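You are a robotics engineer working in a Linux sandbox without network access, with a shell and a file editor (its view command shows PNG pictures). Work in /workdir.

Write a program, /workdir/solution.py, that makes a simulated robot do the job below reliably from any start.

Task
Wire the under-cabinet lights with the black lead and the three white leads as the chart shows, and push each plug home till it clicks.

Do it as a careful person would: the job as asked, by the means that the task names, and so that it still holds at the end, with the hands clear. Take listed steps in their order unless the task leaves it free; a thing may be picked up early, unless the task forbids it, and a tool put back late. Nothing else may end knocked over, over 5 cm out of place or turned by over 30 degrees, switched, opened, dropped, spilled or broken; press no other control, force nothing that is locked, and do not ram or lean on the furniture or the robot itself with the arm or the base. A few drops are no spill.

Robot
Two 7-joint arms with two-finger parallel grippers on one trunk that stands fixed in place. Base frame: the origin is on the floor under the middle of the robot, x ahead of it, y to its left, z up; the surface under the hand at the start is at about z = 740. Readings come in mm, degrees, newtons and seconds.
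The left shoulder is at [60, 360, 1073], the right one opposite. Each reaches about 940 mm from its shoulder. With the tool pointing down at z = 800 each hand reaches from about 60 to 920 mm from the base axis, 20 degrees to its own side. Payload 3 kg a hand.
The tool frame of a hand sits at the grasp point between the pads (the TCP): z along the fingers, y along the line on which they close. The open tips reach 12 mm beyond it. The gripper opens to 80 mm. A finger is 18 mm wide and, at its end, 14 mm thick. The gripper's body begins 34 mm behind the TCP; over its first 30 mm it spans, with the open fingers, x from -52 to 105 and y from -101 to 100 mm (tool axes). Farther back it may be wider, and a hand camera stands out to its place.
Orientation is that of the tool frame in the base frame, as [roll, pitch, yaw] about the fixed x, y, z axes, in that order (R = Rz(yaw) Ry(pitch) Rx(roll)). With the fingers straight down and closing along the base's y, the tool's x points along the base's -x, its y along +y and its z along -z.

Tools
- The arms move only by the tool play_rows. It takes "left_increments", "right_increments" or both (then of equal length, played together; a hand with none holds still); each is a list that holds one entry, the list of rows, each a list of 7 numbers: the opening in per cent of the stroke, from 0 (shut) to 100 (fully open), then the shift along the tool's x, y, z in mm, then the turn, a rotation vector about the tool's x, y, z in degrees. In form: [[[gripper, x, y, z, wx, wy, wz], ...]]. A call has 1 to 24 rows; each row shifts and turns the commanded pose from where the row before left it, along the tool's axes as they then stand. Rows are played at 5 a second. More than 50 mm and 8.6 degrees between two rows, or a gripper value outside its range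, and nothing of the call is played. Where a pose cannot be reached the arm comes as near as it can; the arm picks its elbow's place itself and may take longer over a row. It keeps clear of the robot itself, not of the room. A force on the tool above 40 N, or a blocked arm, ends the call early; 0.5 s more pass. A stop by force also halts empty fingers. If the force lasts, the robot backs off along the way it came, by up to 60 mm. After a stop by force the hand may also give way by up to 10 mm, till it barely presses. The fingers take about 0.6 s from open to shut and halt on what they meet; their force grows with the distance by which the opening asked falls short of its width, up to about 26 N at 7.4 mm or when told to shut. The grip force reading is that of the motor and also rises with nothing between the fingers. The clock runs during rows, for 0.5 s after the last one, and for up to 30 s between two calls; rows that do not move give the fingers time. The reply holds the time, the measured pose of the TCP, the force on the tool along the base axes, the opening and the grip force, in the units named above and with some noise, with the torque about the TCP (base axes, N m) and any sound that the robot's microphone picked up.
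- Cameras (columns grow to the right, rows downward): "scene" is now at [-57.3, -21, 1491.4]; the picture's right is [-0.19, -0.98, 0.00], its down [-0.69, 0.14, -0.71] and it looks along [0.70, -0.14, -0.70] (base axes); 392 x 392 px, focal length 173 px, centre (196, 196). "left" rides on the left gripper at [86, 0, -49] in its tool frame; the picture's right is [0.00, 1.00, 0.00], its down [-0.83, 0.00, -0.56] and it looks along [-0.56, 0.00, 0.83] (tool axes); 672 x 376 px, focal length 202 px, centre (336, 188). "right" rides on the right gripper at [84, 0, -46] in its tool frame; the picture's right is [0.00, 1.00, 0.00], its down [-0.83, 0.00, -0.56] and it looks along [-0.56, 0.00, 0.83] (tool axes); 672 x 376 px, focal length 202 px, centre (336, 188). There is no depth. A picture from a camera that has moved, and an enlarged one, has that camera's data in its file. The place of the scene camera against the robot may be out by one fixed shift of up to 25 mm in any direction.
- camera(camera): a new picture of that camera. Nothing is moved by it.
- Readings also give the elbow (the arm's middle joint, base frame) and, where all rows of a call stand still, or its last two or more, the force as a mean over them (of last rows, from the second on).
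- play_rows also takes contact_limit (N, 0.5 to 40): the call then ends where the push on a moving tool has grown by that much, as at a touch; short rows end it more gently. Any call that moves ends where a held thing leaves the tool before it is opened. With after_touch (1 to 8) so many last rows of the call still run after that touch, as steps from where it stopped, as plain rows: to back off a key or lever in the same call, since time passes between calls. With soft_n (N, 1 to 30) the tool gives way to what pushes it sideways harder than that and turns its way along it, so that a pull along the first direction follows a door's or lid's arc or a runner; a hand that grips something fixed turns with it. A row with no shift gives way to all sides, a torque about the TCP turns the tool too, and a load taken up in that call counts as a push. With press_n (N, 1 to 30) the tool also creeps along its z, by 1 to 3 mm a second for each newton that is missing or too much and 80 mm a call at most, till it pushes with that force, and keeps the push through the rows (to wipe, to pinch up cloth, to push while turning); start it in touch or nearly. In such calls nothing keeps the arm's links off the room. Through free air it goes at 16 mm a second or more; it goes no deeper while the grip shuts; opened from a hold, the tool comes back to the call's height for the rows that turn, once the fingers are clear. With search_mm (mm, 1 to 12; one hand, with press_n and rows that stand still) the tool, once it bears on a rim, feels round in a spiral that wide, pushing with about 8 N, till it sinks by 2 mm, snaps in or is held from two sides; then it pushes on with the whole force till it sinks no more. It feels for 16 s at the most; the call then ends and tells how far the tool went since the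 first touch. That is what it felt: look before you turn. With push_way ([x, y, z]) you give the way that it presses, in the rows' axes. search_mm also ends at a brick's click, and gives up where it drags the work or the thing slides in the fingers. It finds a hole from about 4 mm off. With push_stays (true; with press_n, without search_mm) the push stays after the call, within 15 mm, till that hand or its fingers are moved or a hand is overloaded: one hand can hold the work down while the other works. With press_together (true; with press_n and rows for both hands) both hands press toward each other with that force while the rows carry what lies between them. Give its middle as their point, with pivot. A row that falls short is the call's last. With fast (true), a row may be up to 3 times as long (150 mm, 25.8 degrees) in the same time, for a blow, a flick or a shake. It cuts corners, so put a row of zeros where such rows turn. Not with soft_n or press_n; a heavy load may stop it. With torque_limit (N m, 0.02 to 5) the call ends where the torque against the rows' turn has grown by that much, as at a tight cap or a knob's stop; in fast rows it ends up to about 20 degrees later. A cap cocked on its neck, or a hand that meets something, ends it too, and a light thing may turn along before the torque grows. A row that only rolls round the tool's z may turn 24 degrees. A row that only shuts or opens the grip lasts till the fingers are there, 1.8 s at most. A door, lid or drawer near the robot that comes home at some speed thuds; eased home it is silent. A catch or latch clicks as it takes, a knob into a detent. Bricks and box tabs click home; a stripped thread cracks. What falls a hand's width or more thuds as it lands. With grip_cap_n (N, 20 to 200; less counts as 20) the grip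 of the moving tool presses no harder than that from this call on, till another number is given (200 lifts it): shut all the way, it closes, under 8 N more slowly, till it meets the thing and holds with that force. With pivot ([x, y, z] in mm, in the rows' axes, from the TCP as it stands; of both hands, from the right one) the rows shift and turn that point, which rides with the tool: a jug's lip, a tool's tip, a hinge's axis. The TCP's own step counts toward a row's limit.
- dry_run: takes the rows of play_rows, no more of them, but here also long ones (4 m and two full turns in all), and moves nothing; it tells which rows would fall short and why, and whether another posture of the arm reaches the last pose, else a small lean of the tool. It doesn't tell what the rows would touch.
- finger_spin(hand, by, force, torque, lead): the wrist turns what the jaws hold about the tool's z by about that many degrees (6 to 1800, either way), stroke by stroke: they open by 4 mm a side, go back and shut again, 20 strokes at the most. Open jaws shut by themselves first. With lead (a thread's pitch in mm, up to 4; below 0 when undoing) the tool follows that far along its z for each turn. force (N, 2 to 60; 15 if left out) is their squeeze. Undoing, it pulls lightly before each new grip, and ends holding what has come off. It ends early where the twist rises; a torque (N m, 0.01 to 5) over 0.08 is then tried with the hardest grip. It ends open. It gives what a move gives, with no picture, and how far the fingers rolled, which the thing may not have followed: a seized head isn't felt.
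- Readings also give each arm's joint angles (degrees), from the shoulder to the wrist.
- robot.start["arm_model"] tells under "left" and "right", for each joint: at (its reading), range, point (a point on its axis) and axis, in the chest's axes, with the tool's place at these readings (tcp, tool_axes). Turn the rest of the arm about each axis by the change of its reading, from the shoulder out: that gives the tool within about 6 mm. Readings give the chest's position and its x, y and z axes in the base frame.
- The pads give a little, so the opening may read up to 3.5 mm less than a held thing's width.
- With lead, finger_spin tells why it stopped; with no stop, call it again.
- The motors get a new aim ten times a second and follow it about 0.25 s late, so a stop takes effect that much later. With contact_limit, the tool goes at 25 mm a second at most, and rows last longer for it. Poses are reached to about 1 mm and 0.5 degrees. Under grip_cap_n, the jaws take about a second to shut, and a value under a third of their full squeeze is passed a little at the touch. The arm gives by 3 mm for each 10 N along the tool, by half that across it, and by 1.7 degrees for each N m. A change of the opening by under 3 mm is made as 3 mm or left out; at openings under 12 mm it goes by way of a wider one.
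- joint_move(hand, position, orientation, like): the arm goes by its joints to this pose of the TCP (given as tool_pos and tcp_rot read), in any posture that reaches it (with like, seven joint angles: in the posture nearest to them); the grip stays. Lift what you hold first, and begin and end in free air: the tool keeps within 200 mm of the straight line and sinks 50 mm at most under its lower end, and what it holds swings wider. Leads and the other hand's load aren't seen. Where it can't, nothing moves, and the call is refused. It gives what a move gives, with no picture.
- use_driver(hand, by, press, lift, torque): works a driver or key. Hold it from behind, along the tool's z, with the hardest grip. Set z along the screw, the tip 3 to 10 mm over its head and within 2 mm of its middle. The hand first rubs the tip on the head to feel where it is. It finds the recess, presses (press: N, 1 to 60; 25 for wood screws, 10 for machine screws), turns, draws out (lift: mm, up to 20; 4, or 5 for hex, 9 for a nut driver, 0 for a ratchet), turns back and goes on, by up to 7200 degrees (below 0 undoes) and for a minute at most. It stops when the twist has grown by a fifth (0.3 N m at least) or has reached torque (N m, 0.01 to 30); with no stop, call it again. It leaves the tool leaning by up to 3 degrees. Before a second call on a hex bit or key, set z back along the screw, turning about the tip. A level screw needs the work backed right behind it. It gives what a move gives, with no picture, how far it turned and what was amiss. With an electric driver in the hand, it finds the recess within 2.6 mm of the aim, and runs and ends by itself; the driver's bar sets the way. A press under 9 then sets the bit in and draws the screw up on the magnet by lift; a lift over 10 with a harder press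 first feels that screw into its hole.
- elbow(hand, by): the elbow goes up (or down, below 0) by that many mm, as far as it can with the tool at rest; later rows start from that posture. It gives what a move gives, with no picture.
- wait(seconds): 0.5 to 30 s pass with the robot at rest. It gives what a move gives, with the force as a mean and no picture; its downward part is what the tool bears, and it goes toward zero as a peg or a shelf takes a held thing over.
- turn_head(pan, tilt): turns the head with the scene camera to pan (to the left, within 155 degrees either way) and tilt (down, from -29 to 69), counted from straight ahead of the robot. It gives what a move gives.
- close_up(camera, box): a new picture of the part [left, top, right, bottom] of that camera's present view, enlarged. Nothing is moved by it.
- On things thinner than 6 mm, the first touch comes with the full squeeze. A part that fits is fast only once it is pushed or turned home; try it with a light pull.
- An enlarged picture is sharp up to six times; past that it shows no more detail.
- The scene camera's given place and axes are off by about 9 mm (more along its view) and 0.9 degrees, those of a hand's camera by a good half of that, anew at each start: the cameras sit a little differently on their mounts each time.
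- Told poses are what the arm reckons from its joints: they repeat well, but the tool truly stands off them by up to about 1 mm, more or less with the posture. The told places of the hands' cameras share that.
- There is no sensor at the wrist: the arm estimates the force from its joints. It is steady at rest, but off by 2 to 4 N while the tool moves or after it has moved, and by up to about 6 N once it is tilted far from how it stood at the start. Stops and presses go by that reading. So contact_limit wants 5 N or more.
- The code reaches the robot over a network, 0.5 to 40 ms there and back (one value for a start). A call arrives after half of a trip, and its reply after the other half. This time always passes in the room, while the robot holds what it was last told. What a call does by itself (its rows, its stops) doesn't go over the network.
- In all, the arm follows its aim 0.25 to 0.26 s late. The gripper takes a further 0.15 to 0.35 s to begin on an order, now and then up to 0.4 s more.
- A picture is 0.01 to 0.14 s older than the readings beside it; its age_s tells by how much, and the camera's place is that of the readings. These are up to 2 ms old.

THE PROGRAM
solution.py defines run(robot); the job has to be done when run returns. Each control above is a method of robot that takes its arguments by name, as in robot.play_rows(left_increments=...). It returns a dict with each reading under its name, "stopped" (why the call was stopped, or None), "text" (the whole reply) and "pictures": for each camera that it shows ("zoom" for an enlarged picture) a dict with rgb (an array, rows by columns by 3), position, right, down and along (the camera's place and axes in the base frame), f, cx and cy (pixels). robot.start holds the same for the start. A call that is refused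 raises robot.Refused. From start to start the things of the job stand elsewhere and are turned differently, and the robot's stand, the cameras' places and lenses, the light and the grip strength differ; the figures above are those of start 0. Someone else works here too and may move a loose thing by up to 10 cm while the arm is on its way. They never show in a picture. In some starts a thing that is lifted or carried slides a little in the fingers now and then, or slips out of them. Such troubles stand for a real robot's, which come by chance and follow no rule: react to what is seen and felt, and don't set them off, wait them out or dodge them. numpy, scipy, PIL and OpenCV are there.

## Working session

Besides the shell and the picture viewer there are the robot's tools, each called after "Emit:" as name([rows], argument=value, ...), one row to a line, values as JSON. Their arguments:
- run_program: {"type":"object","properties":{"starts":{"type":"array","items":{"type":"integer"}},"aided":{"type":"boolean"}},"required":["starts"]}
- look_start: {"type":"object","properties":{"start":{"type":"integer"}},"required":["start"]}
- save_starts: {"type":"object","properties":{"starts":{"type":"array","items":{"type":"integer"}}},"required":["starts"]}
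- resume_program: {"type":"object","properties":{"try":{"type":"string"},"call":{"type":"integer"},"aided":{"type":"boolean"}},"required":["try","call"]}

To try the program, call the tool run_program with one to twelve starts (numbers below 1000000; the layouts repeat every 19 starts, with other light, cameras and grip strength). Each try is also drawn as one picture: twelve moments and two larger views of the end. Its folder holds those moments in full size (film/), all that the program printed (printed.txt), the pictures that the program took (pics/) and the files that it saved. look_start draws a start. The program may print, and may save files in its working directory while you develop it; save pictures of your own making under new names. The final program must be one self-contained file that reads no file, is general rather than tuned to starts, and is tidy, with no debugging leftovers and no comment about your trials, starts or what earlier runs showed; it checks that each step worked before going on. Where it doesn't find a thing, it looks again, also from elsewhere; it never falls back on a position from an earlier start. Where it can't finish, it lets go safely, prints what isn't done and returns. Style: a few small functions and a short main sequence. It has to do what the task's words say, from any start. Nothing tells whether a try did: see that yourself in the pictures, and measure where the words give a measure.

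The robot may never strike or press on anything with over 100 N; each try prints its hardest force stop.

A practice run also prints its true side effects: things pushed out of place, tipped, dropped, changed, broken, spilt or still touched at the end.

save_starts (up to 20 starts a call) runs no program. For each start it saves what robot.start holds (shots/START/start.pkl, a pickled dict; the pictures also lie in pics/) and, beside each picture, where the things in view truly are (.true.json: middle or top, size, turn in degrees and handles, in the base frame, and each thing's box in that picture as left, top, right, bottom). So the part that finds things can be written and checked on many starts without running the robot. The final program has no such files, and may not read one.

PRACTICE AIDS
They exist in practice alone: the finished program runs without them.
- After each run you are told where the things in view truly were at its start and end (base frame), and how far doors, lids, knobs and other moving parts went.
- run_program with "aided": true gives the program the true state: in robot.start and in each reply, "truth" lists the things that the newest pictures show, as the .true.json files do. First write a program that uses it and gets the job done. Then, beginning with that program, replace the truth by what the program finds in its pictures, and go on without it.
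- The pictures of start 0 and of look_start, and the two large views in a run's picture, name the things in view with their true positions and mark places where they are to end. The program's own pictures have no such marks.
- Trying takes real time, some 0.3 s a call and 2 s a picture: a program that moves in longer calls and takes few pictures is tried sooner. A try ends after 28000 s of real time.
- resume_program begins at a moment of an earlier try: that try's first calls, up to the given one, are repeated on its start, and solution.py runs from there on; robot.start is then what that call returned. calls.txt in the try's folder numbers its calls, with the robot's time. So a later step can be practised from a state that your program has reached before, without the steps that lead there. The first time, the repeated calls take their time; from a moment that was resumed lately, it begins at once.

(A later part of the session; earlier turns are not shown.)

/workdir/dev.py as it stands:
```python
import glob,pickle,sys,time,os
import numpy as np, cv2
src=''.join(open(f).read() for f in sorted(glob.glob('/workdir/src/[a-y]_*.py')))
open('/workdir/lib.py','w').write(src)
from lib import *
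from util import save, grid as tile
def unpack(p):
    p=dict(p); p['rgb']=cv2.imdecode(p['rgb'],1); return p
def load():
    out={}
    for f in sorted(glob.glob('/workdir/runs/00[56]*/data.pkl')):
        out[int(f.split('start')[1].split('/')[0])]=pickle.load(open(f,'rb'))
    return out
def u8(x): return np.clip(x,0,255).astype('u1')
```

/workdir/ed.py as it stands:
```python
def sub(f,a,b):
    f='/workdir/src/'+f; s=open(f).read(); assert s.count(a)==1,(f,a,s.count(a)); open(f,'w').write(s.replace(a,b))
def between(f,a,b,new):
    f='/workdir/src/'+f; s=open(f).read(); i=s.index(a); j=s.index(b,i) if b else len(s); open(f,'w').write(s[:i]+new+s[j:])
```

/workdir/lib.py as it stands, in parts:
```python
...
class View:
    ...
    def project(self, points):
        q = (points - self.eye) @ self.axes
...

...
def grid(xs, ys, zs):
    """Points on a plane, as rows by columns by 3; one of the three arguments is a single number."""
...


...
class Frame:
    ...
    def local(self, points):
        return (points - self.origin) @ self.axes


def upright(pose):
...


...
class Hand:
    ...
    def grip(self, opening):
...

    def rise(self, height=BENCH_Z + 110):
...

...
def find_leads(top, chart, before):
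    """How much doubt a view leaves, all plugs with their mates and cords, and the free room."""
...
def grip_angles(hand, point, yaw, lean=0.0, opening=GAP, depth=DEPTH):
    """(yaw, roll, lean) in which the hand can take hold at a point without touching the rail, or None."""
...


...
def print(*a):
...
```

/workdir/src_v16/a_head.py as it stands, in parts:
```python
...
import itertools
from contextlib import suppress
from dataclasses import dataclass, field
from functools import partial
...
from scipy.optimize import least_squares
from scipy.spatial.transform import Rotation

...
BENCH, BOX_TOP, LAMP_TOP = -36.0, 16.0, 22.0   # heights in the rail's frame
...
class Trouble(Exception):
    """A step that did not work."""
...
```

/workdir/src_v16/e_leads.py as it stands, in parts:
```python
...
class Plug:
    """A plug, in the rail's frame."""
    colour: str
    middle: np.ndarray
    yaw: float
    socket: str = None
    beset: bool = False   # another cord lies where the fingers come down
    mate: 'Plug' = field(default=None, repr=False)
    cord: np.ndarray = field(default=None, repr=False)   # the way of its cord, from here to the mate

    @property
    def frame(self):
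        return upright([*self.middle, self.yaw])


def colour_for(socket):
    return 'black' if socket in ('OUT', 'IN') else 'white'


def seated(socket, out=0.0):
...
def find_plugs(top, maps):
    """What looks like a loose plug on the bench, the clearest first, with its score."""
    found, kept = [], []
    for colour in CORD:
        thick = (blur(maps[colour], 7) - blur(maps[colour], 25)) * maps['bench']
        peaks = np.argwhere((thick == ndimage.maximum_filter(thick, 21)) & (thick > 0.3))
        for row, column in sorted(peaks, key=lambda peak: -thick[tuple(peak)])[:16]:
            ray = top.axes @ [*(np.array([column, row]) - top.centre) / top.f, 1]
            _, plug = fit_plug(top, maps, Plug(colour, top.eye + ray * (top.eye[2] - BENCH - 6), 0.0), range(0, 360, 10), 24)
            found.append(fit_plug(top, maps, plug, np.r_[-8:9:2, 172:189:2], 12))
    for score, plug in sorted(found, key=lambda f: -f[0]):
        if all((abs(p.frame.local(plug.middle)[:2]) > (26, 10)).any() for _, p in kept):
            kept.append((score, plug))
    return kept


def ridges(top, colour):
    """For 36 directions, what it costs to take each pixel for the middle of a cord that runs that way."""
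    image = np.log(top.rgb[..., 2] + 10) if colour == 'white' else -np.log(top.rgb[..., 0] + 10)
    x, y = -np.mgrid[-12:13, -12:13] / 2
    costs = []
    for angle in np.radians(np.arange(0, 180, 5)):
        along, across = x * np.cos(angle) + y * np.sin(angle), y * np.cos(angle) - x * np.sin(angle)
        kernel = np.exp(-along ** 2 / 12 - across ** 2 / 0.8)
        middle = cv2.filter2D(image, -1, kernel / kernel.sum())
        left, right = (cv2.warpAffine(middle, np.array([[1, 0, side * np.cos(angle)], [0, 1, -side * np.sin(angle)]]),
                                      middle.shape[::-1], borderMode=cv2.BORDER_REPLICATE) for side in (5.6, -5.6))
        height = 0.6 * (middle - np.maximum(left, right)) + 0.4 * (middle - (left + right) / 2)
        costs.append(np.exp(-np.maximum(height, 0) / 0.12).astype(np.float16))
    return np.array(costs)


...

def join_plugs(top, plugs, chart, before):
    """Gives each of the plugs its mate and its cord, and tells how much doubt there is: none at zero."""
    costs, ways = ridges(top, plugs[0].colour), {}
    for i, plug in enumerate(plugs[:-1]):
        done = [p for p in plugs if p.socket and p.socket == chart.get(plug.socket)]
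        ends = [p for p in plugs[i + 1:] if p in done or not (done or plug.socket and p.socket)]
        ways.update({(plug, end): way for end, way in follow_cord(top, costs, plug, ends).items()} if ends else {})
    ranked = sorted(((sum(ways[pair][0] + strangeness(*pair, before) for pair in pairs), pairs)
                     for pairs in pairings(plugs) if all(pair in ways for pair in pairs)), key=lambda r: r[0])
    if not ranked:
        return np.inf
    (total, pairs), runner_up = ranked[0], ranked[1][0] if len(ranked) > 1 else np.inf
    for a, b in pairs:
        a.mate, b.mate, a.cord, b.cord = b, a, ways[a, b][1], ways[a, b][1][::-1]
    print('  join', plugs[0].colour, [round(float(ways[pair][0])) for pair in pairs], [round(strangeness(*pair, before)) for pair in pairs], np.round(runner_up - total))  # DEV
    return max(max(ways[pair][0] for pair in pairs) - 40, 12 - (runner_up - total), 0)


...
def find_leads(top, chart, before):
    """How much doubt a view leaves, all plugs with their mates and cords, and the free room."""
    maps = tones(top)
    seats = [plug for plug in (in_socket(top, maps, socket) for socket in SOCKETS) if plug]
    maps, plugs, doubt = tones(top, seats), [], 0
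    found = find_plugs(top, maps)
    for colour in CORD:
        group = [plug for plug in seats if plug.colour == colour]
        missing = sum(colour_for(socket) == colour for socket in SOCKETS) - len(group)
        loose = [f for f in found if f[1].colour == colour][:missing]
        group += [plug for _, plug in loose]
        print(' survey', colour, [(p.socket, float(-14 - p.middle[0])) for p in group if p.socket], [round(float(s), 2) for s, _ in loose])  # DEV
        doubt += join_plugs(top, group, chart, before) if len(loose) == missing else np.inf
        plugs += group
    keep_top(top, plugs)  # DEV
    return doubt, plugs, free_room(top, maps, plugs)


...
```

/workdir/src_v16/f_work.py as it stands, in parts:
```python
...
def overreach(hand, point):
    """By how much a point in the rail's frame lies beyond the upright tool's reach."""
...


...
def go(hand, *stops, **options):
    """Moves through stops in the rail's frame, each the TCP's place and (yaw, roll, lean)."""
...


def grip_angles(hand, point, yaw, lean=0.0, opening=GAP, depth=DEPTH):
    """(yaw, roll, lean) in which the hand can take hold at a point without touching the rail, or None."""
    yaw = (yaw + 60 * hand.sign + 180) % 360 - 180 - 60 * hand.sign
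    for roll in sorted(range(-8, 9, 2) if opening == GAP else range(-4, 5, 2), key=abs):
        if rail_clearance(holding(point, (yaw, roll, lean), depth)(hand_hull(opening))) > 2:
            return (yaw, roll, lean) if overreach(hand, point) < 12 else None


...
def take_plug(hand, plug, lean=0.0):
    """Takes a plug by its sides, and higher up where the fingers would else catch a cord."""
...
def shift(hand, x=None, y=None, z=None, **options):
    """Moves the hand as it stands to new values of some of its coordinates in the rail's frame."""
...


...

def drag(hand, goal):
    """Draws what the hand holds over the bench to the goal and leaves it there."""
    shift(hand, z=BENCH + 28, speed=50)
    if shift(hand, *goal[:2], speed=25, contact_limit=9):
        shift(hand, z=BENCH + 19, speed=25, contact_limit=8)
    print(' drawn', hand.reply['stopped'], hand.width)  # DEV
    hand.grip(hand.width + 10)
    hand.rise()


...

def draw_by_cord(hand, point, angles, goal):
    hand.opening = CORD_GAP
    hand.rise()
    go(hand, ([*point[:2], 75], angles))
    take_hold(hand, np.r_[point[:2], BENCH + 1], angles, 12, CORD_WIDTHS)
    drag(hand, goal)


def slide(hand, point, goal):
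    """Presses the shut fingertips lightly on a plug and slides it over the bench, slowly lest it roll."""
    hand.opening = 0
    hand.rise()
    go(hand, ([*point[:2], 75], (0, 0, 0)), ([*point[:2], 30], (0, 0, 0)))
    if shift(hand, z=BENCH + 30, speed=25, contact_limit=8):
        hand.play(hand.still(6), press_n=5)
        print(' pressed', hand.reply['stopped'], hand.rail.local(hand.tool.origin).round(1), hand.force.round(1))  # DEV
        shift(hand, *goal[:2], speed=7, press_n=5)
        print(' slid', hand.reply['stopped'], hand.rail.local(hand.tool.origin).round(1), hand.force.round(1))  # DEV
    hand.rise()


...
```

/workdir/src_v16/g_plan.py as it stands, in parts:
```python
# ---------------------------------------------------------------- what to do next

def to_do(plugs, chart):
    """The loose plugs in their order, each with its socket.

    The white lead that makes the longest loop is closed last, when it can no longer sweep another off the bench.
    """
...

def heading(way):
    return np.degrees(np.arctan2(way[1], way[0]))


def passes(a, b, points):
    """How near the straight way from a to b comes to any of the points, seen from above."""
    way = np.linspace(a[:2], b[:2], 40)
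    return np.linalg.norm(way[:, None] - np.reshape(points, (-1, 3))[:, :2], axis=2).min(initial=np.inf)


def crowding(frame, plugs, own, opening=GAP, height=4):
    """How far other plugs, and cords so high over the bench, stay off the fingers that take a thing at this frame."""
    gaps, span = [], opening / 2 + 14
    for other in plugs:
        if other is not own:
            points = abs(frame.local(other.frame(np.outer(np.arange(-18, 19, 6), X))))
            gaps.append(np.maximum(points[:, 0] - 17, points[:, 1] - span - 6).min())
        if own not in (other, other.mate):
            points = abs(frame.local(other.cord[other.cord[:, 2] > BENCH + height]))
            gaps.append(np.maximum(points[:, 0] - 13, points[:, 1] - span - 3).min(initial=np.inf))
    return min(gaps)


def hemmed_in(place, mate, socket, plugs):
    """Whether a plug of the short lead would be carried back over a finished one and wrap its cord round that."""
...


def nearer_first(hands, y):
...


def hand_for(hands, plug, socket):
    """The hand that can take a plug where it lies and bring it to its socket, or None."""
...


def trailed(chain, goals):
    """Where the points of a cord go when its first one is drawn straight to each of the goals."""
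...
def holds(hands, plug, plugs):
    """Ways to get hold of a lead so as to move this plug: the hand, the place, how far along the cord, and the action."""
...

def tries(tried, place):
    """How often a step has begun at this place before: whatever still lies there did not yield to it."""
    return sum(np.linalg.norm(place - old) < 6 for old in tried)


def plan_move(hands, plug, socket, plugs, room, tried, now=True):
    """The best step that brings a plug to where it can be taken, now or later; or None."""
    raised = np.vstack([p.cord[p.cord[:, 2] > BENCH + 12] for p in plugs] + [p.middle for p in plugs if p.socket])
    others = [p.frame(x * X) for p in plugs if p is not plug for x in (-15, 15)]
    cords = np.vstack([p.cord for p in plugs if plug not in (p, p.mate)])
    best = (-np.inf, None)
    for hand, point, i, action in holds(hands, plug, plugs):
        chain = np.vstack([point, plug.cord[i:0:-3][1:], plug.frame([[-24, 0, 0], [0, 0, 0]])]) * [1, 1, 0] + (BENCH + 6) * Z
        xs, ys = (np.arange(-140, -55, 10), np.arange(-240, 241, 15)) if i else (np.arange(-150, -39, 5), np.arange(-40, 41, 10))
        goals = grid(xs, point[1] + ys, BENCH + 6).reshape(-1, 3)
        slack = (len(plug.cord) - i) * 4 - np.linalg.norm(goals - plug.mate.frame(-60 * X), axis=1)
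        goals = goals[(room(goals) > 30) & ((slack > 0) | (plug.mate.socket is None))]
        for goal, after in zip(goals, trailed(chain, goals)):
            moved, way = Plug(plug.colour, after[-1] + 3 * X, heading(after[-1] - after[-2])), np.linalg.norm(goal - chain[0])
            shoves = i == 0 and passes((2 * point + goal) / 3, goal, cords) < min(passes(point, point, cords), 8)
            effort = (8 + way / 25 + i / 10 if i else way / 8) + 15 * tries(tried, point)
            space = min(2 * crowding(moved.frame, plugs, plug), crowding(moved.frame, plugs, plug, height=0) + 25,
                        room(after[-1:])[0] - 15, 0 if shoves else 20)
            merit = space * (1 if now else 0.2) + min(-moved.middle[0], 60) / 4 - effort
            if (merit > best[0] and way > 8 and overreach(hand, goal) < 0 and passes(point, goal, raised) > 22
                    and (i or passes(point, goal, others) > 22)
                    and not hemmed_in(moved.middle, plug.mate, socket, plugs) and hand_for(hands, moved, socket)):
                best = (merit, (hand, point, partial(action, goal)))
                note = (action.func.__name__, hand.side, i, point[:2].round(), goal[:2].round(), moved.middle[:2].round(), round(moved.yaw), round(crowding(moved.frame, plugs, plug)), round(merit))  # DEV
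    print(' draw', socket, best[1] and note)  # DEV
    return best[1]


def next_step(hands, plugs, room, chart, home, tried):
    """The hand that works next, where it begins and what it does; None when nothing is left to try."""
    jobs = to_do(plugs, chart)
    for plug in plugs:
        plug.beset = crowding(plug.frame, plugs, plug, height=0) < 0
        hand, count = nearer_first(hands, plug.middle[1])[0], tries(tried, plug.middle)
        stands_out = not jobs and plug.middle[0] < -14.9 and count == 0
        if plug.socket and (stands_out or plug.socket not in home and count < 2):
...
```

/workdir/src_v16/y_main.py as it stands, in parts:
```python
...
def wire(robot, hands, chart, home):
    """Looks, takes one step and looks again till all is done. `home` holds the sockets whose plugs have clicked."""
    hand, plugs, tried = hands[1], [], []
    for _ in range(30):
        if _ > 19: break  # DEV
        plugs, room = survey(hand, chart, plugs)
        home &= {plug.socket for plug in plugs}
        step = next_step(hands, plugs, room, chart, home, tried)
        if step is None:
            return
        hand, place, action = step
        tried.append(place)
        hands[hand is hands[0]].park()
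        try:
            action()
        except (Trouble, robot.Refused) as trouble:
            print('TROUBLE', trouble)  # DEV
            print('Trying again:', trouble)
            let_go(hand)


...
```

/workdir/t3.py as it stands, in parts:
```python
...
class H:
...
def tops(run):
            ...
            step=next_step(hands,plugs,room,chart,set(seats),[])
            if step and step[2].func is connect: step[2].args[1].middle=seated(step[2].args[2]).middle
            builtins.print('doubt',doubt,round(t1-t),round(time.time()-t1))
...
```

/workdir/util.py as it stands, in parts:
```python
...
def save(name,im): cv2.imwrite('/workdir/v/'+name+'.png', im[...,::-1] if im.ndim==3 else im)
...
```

View /workdir/v/a.png

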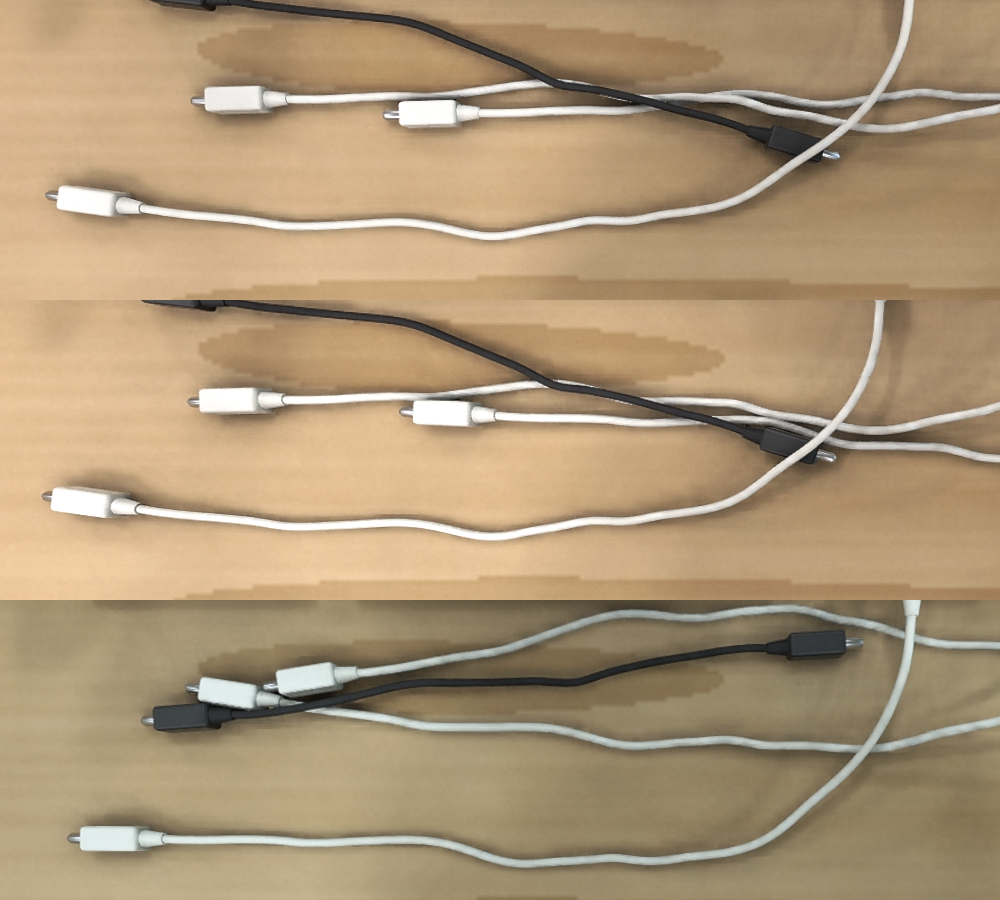

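```bash
cd /workdir && python3 - <<'E'
from ed import *
sub('e_leads.py',"    beset: bool = False   # another cord lies where the fingers come down\n",
"    beset: bool = False     # another cord lies where the fingers come down\n    covered: bool = False   # the black lead lies over this one\n")
sub('e_leads.py','''        return upright([*self.middle, self.yaw])
''','''        return upright([*self.middle, self.yaw])

    @property
    def line(self):
        """Points from the pin's tip to the cord's far end."""
        return np.vstack([self.frame(np.outer(np.arange(24, -25, -4), X)), self.cord])
''')
sub('e_leads.py',"        if all((abs(p.frame.local(plug.middle)[:2]) > (26, 10)).any() for _, p in kept):",
"        if all((abs(p.frame.local(plug.middle)[:2]) > ((26, 10) if p.colour == plug.colour else (14, 8))).any() for _, p in kept):")
sub('e_leads.py',"def ridges(top, colour):","def ridges(top, maps, colour):")
sub('e_leads.py',"    return np.array(costs)\n","    hidden = maps['black' if colour == 'white' else 'white'] > 0.6\n    return np.minimum(costs, np.where(hidden, 0.3, 1).astype(np.float16))\n")
sub('e_leads.py',"def join_plugs(top, plugs, chart, before):","def join_plugs(top, maps, plugs, chart, before):")
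sub('e_leads.py',"ridges(top, plugs[0].colour), {}","ridges(top, maps, plugs[0].colour), {}")
sub('e_leads.py',"        doubt += join_plugs(top, group, chart, before) if len(loose) == missing else np.inf\n        plugs += group\n",
'''        doubt += sum(100 * max(0.6 - score, 0) for score, _ in loose)
        doubt += join_plugs(top, maps, group, chart, before) if len(loose) == missing else np.inf
        plugs += group
    for plug in plugs:
        if plug.colour == 'white' and plug.mate:
            pixels = top.project(ndimage.zoom(plug.line, (4, 1), order=1))
            plug.covered = (ndimage.map_coordinates(maps['black'], pixels.T[::-1], order=1) > 0.8).sum() > 1
    print('  covered', [(p.mate.socket, p.middle[:2].round().tolist()) for p in plugs if p.covered and not p.socket])  # DEV
''')
between('f_work.py','def drag','def draw_by_cord',
'''def drag(hand, goal, height):
    """Draws what the hand holds to the goal, so high over the bench, and leaves it there."""
    shift(hand, z=BENCH + height, speed=50)
    if shift(hand, *goal[:2], speed=25, contact_limit=9):
        shift(hand, z=BENCH + 19, speed=25, contact_limit=8)
    print(' drawn', hand.reply['stopped'], hand.width)  # DEV
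    hand.grip(hand.width + 10)
    hand.rise()


def draw_by_plug(hand, plug, goal):
    take_plug(hand, plug)
    drag(hand, goal, 45)


''')
sub('f_work.py',"CORD_WIDTHS)\n    drag(hand, goal)","CORD_WIDTHS)\n    drag(hand, goal, 28)")
sub('a_head.py',"from scipy.spatial.transform","from scipy.spatial.distance import cdist\nfrom scipy.spatial.transform")
sub('a_head.py',"from contextlib import suppress\n","from collections import namedtuple\nfrom contextlib import suppress\n")
sub('g_plan.py',"what to do next\n\n","what to do next\n\nStep = namedtuple('Step', 'hand place socket action')   # who works, where it begins, to what end and how\n\n\n")
between('g_plan.py','def passes','def crowding',
'''def apart(these, those):
    """How near two sets of points come to each other, seen from above."""
    return cdist(np.reshape(these, (-1, 3))[:, :2], np.reshape(those, (-1, 3))[:, :2]).min(initial=np.inf)


def passes(a, b, points):
    """How near the straight way from a to b comes to any of the points."""
    return apart(np.linspace(a, b, 40), points)


''')
between('g_plan.py','def tries',None,
'''def tries(tried, place):
    """How often a step has begun at this place before: whatever still lies there did not yield to it."""
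    return sum(np.linalg.norm(place - step.place) < 6 for step in tried)


def goals_for(plug, point, i, room):
    """Places on the bench to which a lead may be brought when it is held at a point `i` steps along from a plug."""
    xs, ys = (np.arange(-150, -34, 10), np.arange(-240, 241, 15)) if i else (np.arange(-150, -39, 5), np.arange(-40, 41, 10))
    goals = grid(xs, point[1] + ys, BENCH + 6).reshape(-1, 3)
    slack = (len(plug.cord) - i) * 4 - np.linalg.norm(goals - plug.mate.frame(-60 * X), axis=1)
    off_rail = (goals[:, 0] < -55) | (goals[:, 1] > 345) | (i == 0)
    return goals[(room(goals) > 30) & off_rail & ((slack > 0) | (plug.mate.socket is None))]


def plan_move(hands, plug, socket, plugs, room, tried, now=True, off=None):
    """The best step that brings a plug to where it can be taken, now or later, and its lead off another; or None."""
    raised = np.vstack([p.cord[p.cord[:, 2] > BENCH + 12] for p in plugs] + [p.middle for p in plugs if p.socket])
    others = [p.frame(x * X) for p in plugs if p is not plug for x in (-15, 15)]
    cords = np.vstack([p.cord for p in plugs if plug not in (p, p.mate)])
    waiting = {p: p.line for p in plugs if p.colour != plug.colour and p.mate.socket and not p.socket}
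    best = (-np.inf, None)
    for hand, point, i, action in holds(hands, plug, plugs):
        chain = np.vstack([point, plug.cord[i:0:-3][1:], plug.frame([[-24, 0, 0], [0, 0, 0]])]) * [1, 1, 0] + (BENCH + 6) * Z
        goals = goals_for(plug, point, i, room)
        for goal, after in zip(goals, trailed(chain, goals)):
            moved, way = Plug(plug.colour, after[-1] + 3 * X, heading(after[-1] - after[-2])), np.linalg.norm(goal - chain[0])
            gaps = {p: apart(np.vstack([after, plug.cord[i + 1:]]), line) for p, line in waiting.items()}
            shoves = i == 0 and passes((2 * point + goal) / 3, goal, cords) < min(apart(point, cords), 8)
            effort = (8 + way / 25 + i / 10 if i else way / 8) + 15 * tries(tried, point)
            space = min(2 * crowding(moved.frame, plugs, plug), crowding(moved.frame, plugs, plug, height=0) + 25,
                        room(after[-1:])[0] - 15, 0 if shoves else 20)
            merit = (space * (1 if now else 0.2) + min(-moved.middle[0], 60) / 4 - effort
                     + sum(min(gap, 25) * (2 if p is off else 0.7) for p, gap in gaps.items()))
            if (merit > best[0] and way > 8 and overreach(hand, goal) < 0 and passes(point, goal, raised) > 22
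                    and (i or passes(point, goal, others) > 22) and gaps.get(off, np.inf) > 9
                    and not hemmed_in(moved.middle, plug.mate, socket, plugs) and (off or hand_for(hands, moved, socket))):
                best = (merit, Step(hand, point, socket, partial(action, goal)))
                note = (action.func.__name__, hand.side, i, point[:2].round(), goal[:2].round(), moved.middle[:2].round(), round(moved.yaw), round(crowding(moved.frame, plugs, plug)), round(merit), [round(g) for g in gaps.values()])  # DEV
    print(' draw', socket, 'off' if off else '', best[1] and note)  # DEV
    return best[1]


def plan_press(hands, plugs, home, tried, last):
    """A step for a plug that sits in a socket but has not clicked or, last of all, seems to stand out; or None."""
    for plug in plugs:
        hand, count = nearer_first(hands, plug.middle[1])[0], tries(tried, plug.middle)
        stands_out = last and plug.middle[0] < -14.9 and count == 0
        if plug.socket and (stands_out or plug.socket not in home and count < 2):
            print('PRESS', plug.socket, plug.middle)  # DEV
            return Step(hand, plug.middle, plug.socket, partial(press_again, hand, plug, home))


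def plan_tidying(hands, jobs, plugs, room, tried):
    """A step that is due before the next plug is taken, or None.

    Plugs that lie against the rail are brought out before cords arch over them, and the black lead is
    drawn off a cord that is about to be lifted.
    """
    first = jobs[0][0]
    for plug, socket in jobs:
        by_rail = plug.colour == first.colour and plug.middle[0] > -45 and not hand_for(hands, plug, socket)
        rides = socket == 'IN' and first.covered and first.mate.socket
        if (by_rail or rides) and sum(step.socket == socket for step in tried) < 4:
            step = plan_move(hands, plug, socket, plugs, room, tried, plug is first, first if rides else None)
            if step:
                return step


def plan_job(hands, plug, socket, plugs, room, home, tried):
    """The step that plugs a plug in, or that first brings it to where it can be taken."""
    hand = hand_for(hands, plug, socket)
    free = hand and crowding(plug.frame, plugs, plug) > 0 and not hemmed_in(plug.middle, plug.mate, socket, plugs)
    print(' option', socket, hand and hand.side, plug.middle[:2].round(), round(plug.yaw), round(crowding(plug.frame, plugs, plug)), round(crowding(plug.frame, plugs, plug, height=0)), free and 'free')  # DEV
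    step = None if free and tries(tried, plug.middle) < 2 else plan_move(hands, plug, socket, plugs, room, tried)
    if not (step or hand):
        raise Trouble(f'the plug for socket {socket} cannot be reached')
    return step or Step(hand, plug.middle, socket, partial(connect, hand, plug, socket, home))


def next_step(hands, plugs, room, chart, home, tried):
    """What is to be done next; None when nothing is left to try."""
    for plug in plugs:
        plug.beset = crowding(plug.frame, plugs, plug, height=0) < 0
    jobs = to_do(plugs, chart)
    step = plan_press(hands, plugs, home, tried, last=not jobs)
    if step or not jobs:
        return step
    return plan_tidying(hands, jobs, plugs, room, tried) or plan_job(hands, *jobs[0], plugs, room, home, tried)


''')
sub('y_main.py','''        hand, place, action = step
        tried.append(place)
''','''        hand = step.hand
        tried.append(step)
''')
sub('y_main.py',"            action()","            step.action()")
E
sed -i "s/if step and step\[2\].func is connect: step\[2\].args\[1\].middle=seated(step\[2\].args\[2\]).middle/if step and step.action.func is connect: step.action.args[1].middle=seated(step.socket).middle/" t3.py
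./build.sh; python3 t3.py 016_start93:4,7,8,9 016_start97:4,7 2>&1 | grep -v black | sed 's/array//g'
```

```text
== 016_start93 4 ['A', 'B']
 survey white [('A', -0.5), ('B', -0.5)] [0.87, 0.85, 0.78, 0.76]
  join white [2, 4, 2] [0, 0, 0] 39.0
  covered [('B', [-68.0, 231.0])]
 option C right [ -65. -272.] -100 72 72 free
doubt 0 12 0
== 016_start93 7 ['A', 'B', 'C']
 survey white [('A', -0.5), ('B', -0.5), ('C', -0.5)] [0.87, 0.86, 0.84]
  join white [2, 4, 4] [0, 1, 15] 108.0
  covered [('B', [-70.0, 231.0])]
 option 2 left [-34. 112.] 94 63 -1 free
doubt 0 13 0
== 016_start93 8 ['2', 'A', 'B', 'C']
 survey white [('2', -1.0), ('A', -1.0), ('B', -1.0), ('C', -1.0)] [0.86, 0.83]
  join white [4, 2, 3] [0, 1, 5] 108.0
  covered [('B', [-69.0, 213.0])]
 draw IN off None
 option 1 left [-69. 213.] 74 -12 -12 False
 draw 1  ('slide', 'left', 0, ([-69., 213.]), ([-50., 183.]), ([-47., 183.]), 74, 11, 27, [])
doubt 0 12 1
== 016_start93 9 ['2', 'A', 'B', 'C']
 survey white [('2', -1.0), ('A', -1.5), ('B', -1.5), ('C', -1.5)] [0.86, 0.84]
  join white [4, 2, 3] [0, 0, 9] 119.0
  covered [('B', [-50.0, 185.0])]
 draw IN off None
 option 1 left [-50. 185.] 70 4 -10 free
doubt 0 12 0
== 016_start97 4 ['A', 'B', 'C']
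 survey white [('A', -1.5), ('B', -0.5), ('C', -1.5)] [0.86, 0.85, 0.76]
  join white [2, 8, 4] [0, 0, 0] 114.0
  covered [('B', [-80.0, 228.0]), ('C', [-86.0, 124.0])]
 draw IN off None
 option 2 left [-86. 124.] 86 49 -11 free
doubt 0 12 0
== 016_start97 7 ['2', 'A', 'B', 'C']
 survey white [('2', -0.5), ('A', -1.0), ('B', -1.0), ('C', -0.5)] [0.88, 0.85]
  join white [4, 2, 5] [0, 1, 1] 161.0
  covered [('B', [-79.0, 224.0])]
 draw IN off None
 option 1 left [-79. 224.] 90 11 11 free
doubt 0 12 0
```

```bash
cd /workdir && cat > t8.py <<'E'
from t3 import *
print=builtins.print
lib.print=lambda *a:None
lib.keep_top=lambda *a:None
ims=[]
for arg in sys.argv[1:]:
    run,k=arg.split(':'); T,pose=tops(run); top=T[int(k)][1]
    hands=[H('left',pose),H('right',pose)]
    doubt,plugs,room=find_leads(top,chart,[])
    jobs=to_do(plugs,chart); off=[p for p,s in jobs if p.covered][0]; plug=[p for p,s in jobs if s=='IN'][0]
    im=u8(top.rgb).copy()
    print(arg,'mate',plug.mate.middle.round(),round(crowding(plug.mate.frame,plugs,plug.mate)),grip_angles(hands[0],plug.mate.middle,plug.mate.yaw))
    for hand,point,i,action in holds(hands,plug,plugs):
        chain = np.vstack([point, plug.cord[i:0:-3][1:], plug.frame([[-24, 0, 0], [0, 0, 0]])]) * [1, 1, 0] + (BENCH + 6) * Z
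        goals=goals_for(plug,point,i,room); A=trailed(chain,goals)
        g=[apart(np.vstack([a,plug.cord[i+1:]]),off.line) for a in A]; j=int(np.argmax(g))
        print(' ',i,action.func.__name__,len(goals),round(g[j]),goals[j][:2].round())
    cv2.polylines(im,[top.project(A[j]).astype('i4')],False,(255,0,0),2)
    for q in goals: cv2.circle(im,top.project(q).astype(int).tolist(),2,(0,0,255),-1)
    ims.append(cv2.resize(im[:480,:1400],None,fx=.5,fy=.5,interpolation=cv2.INTER_AREA))
save('a',tile(ims,2))
E
rm -f v/a.png; python3 t8.py 016_start93:8 016_start93:9 016_start97:4 016_start97:7
```

```text
016_start93:8 mate [-83. 253. -30.] 6 (np.float64(92.0), -4, 0.0)
  0 slide 207 1 [-150.  -96.]
  65 draw_by_plug 307 38 [-60.  13.]
016_start93:9 mate [-81. 253. -30.] 22 (np.float64(98.0), -4, 0.0)
  0 slide 207 1 [-150.  -96.]
  65 draw_by_plug 306 34 [-60.  13.]
016_start97:4 mate [-28. 255. -30.] 17 None
  0 slide 207 1 [-150.  -82.]
016_start97:7 mate [-30. 241. -30.] 13 None
  0 slide 207 1 [-150.  -90.]
```

View /workdir/v/a.png

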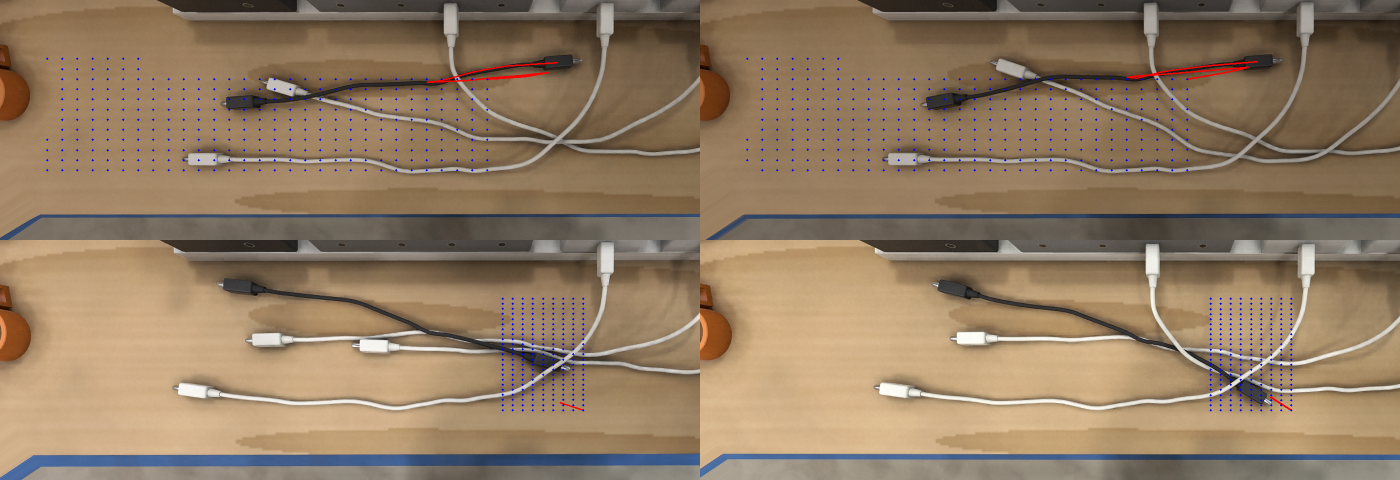

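```bash
cd /workdir && python3 - <<'E'
from ed import *
between('g_plan.py','def goals_for',None,
'''def goals_for(plug, point, i, room):
    """Places on the bench to which a lead may be brought when it is held at a point `i` steps along from a plug."""
    xs, ys = (np.arange(-140, -55, 10), np.arange(-240, 241, 15)) if i else (np.arange(-150, -39, 5), np.arange(-40, 41, 10))
    goals = grid(xs, point[1] + ys, BENCH + 6).reshape(-1, 3)
    slack = (len(plug.cord) - i) * 4 - np.linalg.norm(goals - plug.mate.frame(-60 * X), axis=1)
    return goals[(room(goals) > 30) & ((slack > 0) | (plug.mate.socket is None))]


def plan_move(hands, plug, socket, plugs, room, tried, now=True):
    """The best step that brings a plug to where it can be taken, now or later; or None."""
    raised = np.vstack([p.cord[p.cord[:, 2] > BENCH + 12] for p in plugs] + [p.middle for p in plugs if p.socket])
    others = [p.frame(x * X) for p in plugs if p is not plug for x in (-15, 15)]
    cords = np.vstack([p.cord for p in plugs if plug not in (p, p.mate)])
    best = (-np.inf, None)
    for hand, point, i, action in holds(hands, plug, plugs):
        chain = np.vstack([point, plug.cord[i:0:-3][1:], plug.frame([[-24, 0, 0], [0, 0, 0]])]) * [1, 1, 0] + (BENCH + 6) * Z
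        goals = goals_for(plug, point, i, room)
        for goal, after in zip(goals, trailed(chain, goals)):
            moved, way = Plug(plug.colour, after[-1] + 3 * X, heading(after[-1] - after[-2])), np.linalg.norm(goal - chain[0])
            shoves = i == 0 and passes((2 * point + goal) / 3, goal, cords) < min(apart(point, cords), 8)
            effort = (8 + way / 25 + i / 10 if i else way / 8) + 15 * tries(tried, point)
            space = min(2 * crowding(moved.frame, plugs, plug), crowding(moved.frame, plugs, plug, height=0) + 25,
                        room(after[-1:])[0] - 15, 0 if shoves else 20)
            merit = space * (1 if now else 0.2) + min(-moved.middle[0], 60) / 4 - effort
            if (merit > best[0] and way > 8 and overreach(hand, goal) < 0 and passes(point, goal, raised) > 22
                    and (i or passes(point, goal, others) > 22)
                    and not hemmed_in(moved.middle, plug.mate, socket, plugs) and hand_for(hands, moved, socket)):
                best = (merit, Step(hand, point, socket, partial(action, goal)))
                note = (action.func.__name__, hand.side, i, point[:2].round(), goal[:2].round(), moved.middle[:2].round(), round(moved.yaw), round(crowding(moved.frame, plugs, plug)), round(merit))  # DEV
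    print(' draw', socket, best[1] and note)  # DEV
    return best[1]


def plan_take(hands, plug, socket, plugs, room, tried, action):
    """The step that does the action with a plug, or first brings the plug to where it can be taken; or None."""
    hand = hand_for(hands, plug, socket)
    free = hand and crowding(plug.frame, plugs, plug) > 0 and not hemmed_in(plug.middle, plug.mate, socket, plugs)
    print(' option', socket, action.func.__name__, hand and hand.side, plug.middle[:2].round(), round(plug.yaw), round(crowding(plug.frame, plugs, plug)), round(crowding(plug.frame, plugs, plug, height=0)), free and 'free')  # DEV
    step = None if free and tries(tried, plug.middle) < 2 else plan_move(hands, plug, socket, plugs, room, tried)
    return step or hand and Step(hand, plug.middle, socket, partial(action, hand, plug))


def free_lane(plugs, room):
    """The two ends of the line, left of the white leads' sockets, that stays farthest off their loose parts."""
    lines = np.vstack([p.line for p in plugs if p.colour == 'white' and not p.socket])
    lanes = [np.array([[a, 125, BENCH + 6], [b, 435, BENCH + 6]]) for a, b in itertools.product(range(-150, -44, 5), repeat=2)]
    return max(lanes, key=lambda lane: min(passes(*lane, lines), room(lane).min() - 15, 35))


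def plan_tidying(hands, jobs, plugs, room, tried):
    """A step that is due before the next plug is taken, or None.

    Plugs that lie against the rail are brought out before cords arch over them, and the black lead is
    taken off a cord that is about to be lifted.
    """
    first, step = jobs[0][0], None
    for plug, socket in jobs:
        if step or sum(old.socket == socket for old in tried) > 3:
            continue
        if plug.colour == first.colour and plug.middle[0] > -45 and not hand_for(hands, plug, socket):
            step = plan_move(hands, plug, socket, plugs, room, tried, plug is first)
        elif socket == 'OUT' and first.covered and first.mate.socket:
            step = plan_take(hands, plug, socket, plugs, room, tried, partial(lay_aside, lane=free_lane(plugs, room)))
    return step


def plan_press(hands, plugs, home, tried, last):
    """A step for a plug that sits in a socket but has not clicked or, last of all, seems to stand out; or None."""
    for plug in plugs:
        hand, count = nearer_first(hands, plug.middle[1])[0], tries(tried, plug.middle)
        stands_out = last and plug.middle[0] < -14.9 and count == 0
        if plug.socket and (stands_out or plug.socket not in home and count < 2):
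            print('PRESS', plug.socket, plug.middle)  # DEV
            return Step(hand, plug.middle, plug.socket, partial(press_again, hand, plug, home))


def next_step(hands, plugs, room, chart, home, tried):
    """What is to be done next; None when nothing is left to try."""
    for plug in plugs:
        plug.beset = crowding(plug.frame, plugs, plug, height=0) < 0
    jobs = to_do(plugs, chart)
    step = plan_press(hands, plugs, home, tried, last=not jobs)
    if step or not jobs:
        return step
    plug, socket = jobs[0]
    step = (plan_tidying(hands, jobs, plugs, room, tried)
            or plan_take(hands, plug, socket, plugs, room, tried, partial(connect, socket=socket, home=home)))
    if step is None:
        raise Trouble(f'the plug for socket {socket} cannot be reached')
    return step


''')
sub('f_work.py','def slide(hand','''def lay_aside(hand, plug, lane):
    """Lifts the black lead right off the bench by its left plug and lays it down again along a lane."""
    take_plug(hand, plug)
    shift(hand, z=BENCH + 45, speed=50)
    along = (lane[1] - lane[0]) / np.linalg.norm(lane[1] - lane[0])
    low, high = lane[1] + 40 * Z, lane[0] + 75 * along + 310 * Z
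    print(' lane', lane[:, :2].tolist())  # DEV
    if not go(hand, *[(place, (heading(along), 0, 0)) for place in (low, high, high - 30 * Z, low)], speed=25, contact_limit=12):
        raise Trouble('the black lead was caught or slipped on the way')
    drag(hand, lane[1], 45)


def slide(hand''')
sub('f_work.py','def grip_angles','''def heading(way):
    return np.degrees(np.arctan2(way[1], way[0]))


def grip_angles''')
sub('g_plan.py','''def heading(way):
    return np.degrees(np.arctan2(way[1], way[0]))


''','')
E
sed -i "s/if step and step.action.func is connect: step.action.args\[1\].middle=seated(step.socket).middle/if step and step.action.func is connect: step.action.args[1].middle=seated(step.socket).middle\n            if step and 'lane' in step.action.keywords: builtins.print('lane',step.action.keywords['lane'][:,:2].tolist())/" t3.py
./build.sh; python3 t3.py 016_start93:8,9 016_start97:4,7 2>&1 | grep -v -e black -e join -e survey | sed 's/array//g'
```

```text
== 016_start93 8 ['2', 'A', 'B', 'C']
  covered [('B', [-69.0, 213.0])]
 option OUT lay_aside left [-83. 253.] 92 6 6 free
lane [[-120.0, 125.0], [-45.0, 435.0]]
doubt 0 12 0
== 016_start93 9 ['2', 'A', 'B', 'C']
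  covered [('B', [-50.0, 185.0])]
 option OUT lay_aside left [-81. 253.] 98 22 22 free
lane [[-105.0, 125.0], [-115.0, 435.0]]
doubt 0 13 0
== 016_start97 4 ['A', 'B', 'C']
  covered [('B', [-80.0, 228.0]), ('C', [-86.0, 124.0])]
 option OUT lay_aside None [-28. 255.] 82 17 17 None
 draw OUT ('slide', 'left', 0, ([-28., 255.]), ([-65., 275.]), ([-62., 275.]), 82, 14, 30)
doubt 0 13 0
== 016_start97 7 ['2', 'A', 'B', 'C']
  covered [('B', [-79.0, 224.0])]
 option OUT lay_aside None [-30. 241.] 74 13 13 None
 draw OUT ('slide', 'left', 0, ([-30., 241.]), ([-65., 271.]), ([-62., 271.]), 74, 16, 29)
doubt 0 13 0
```

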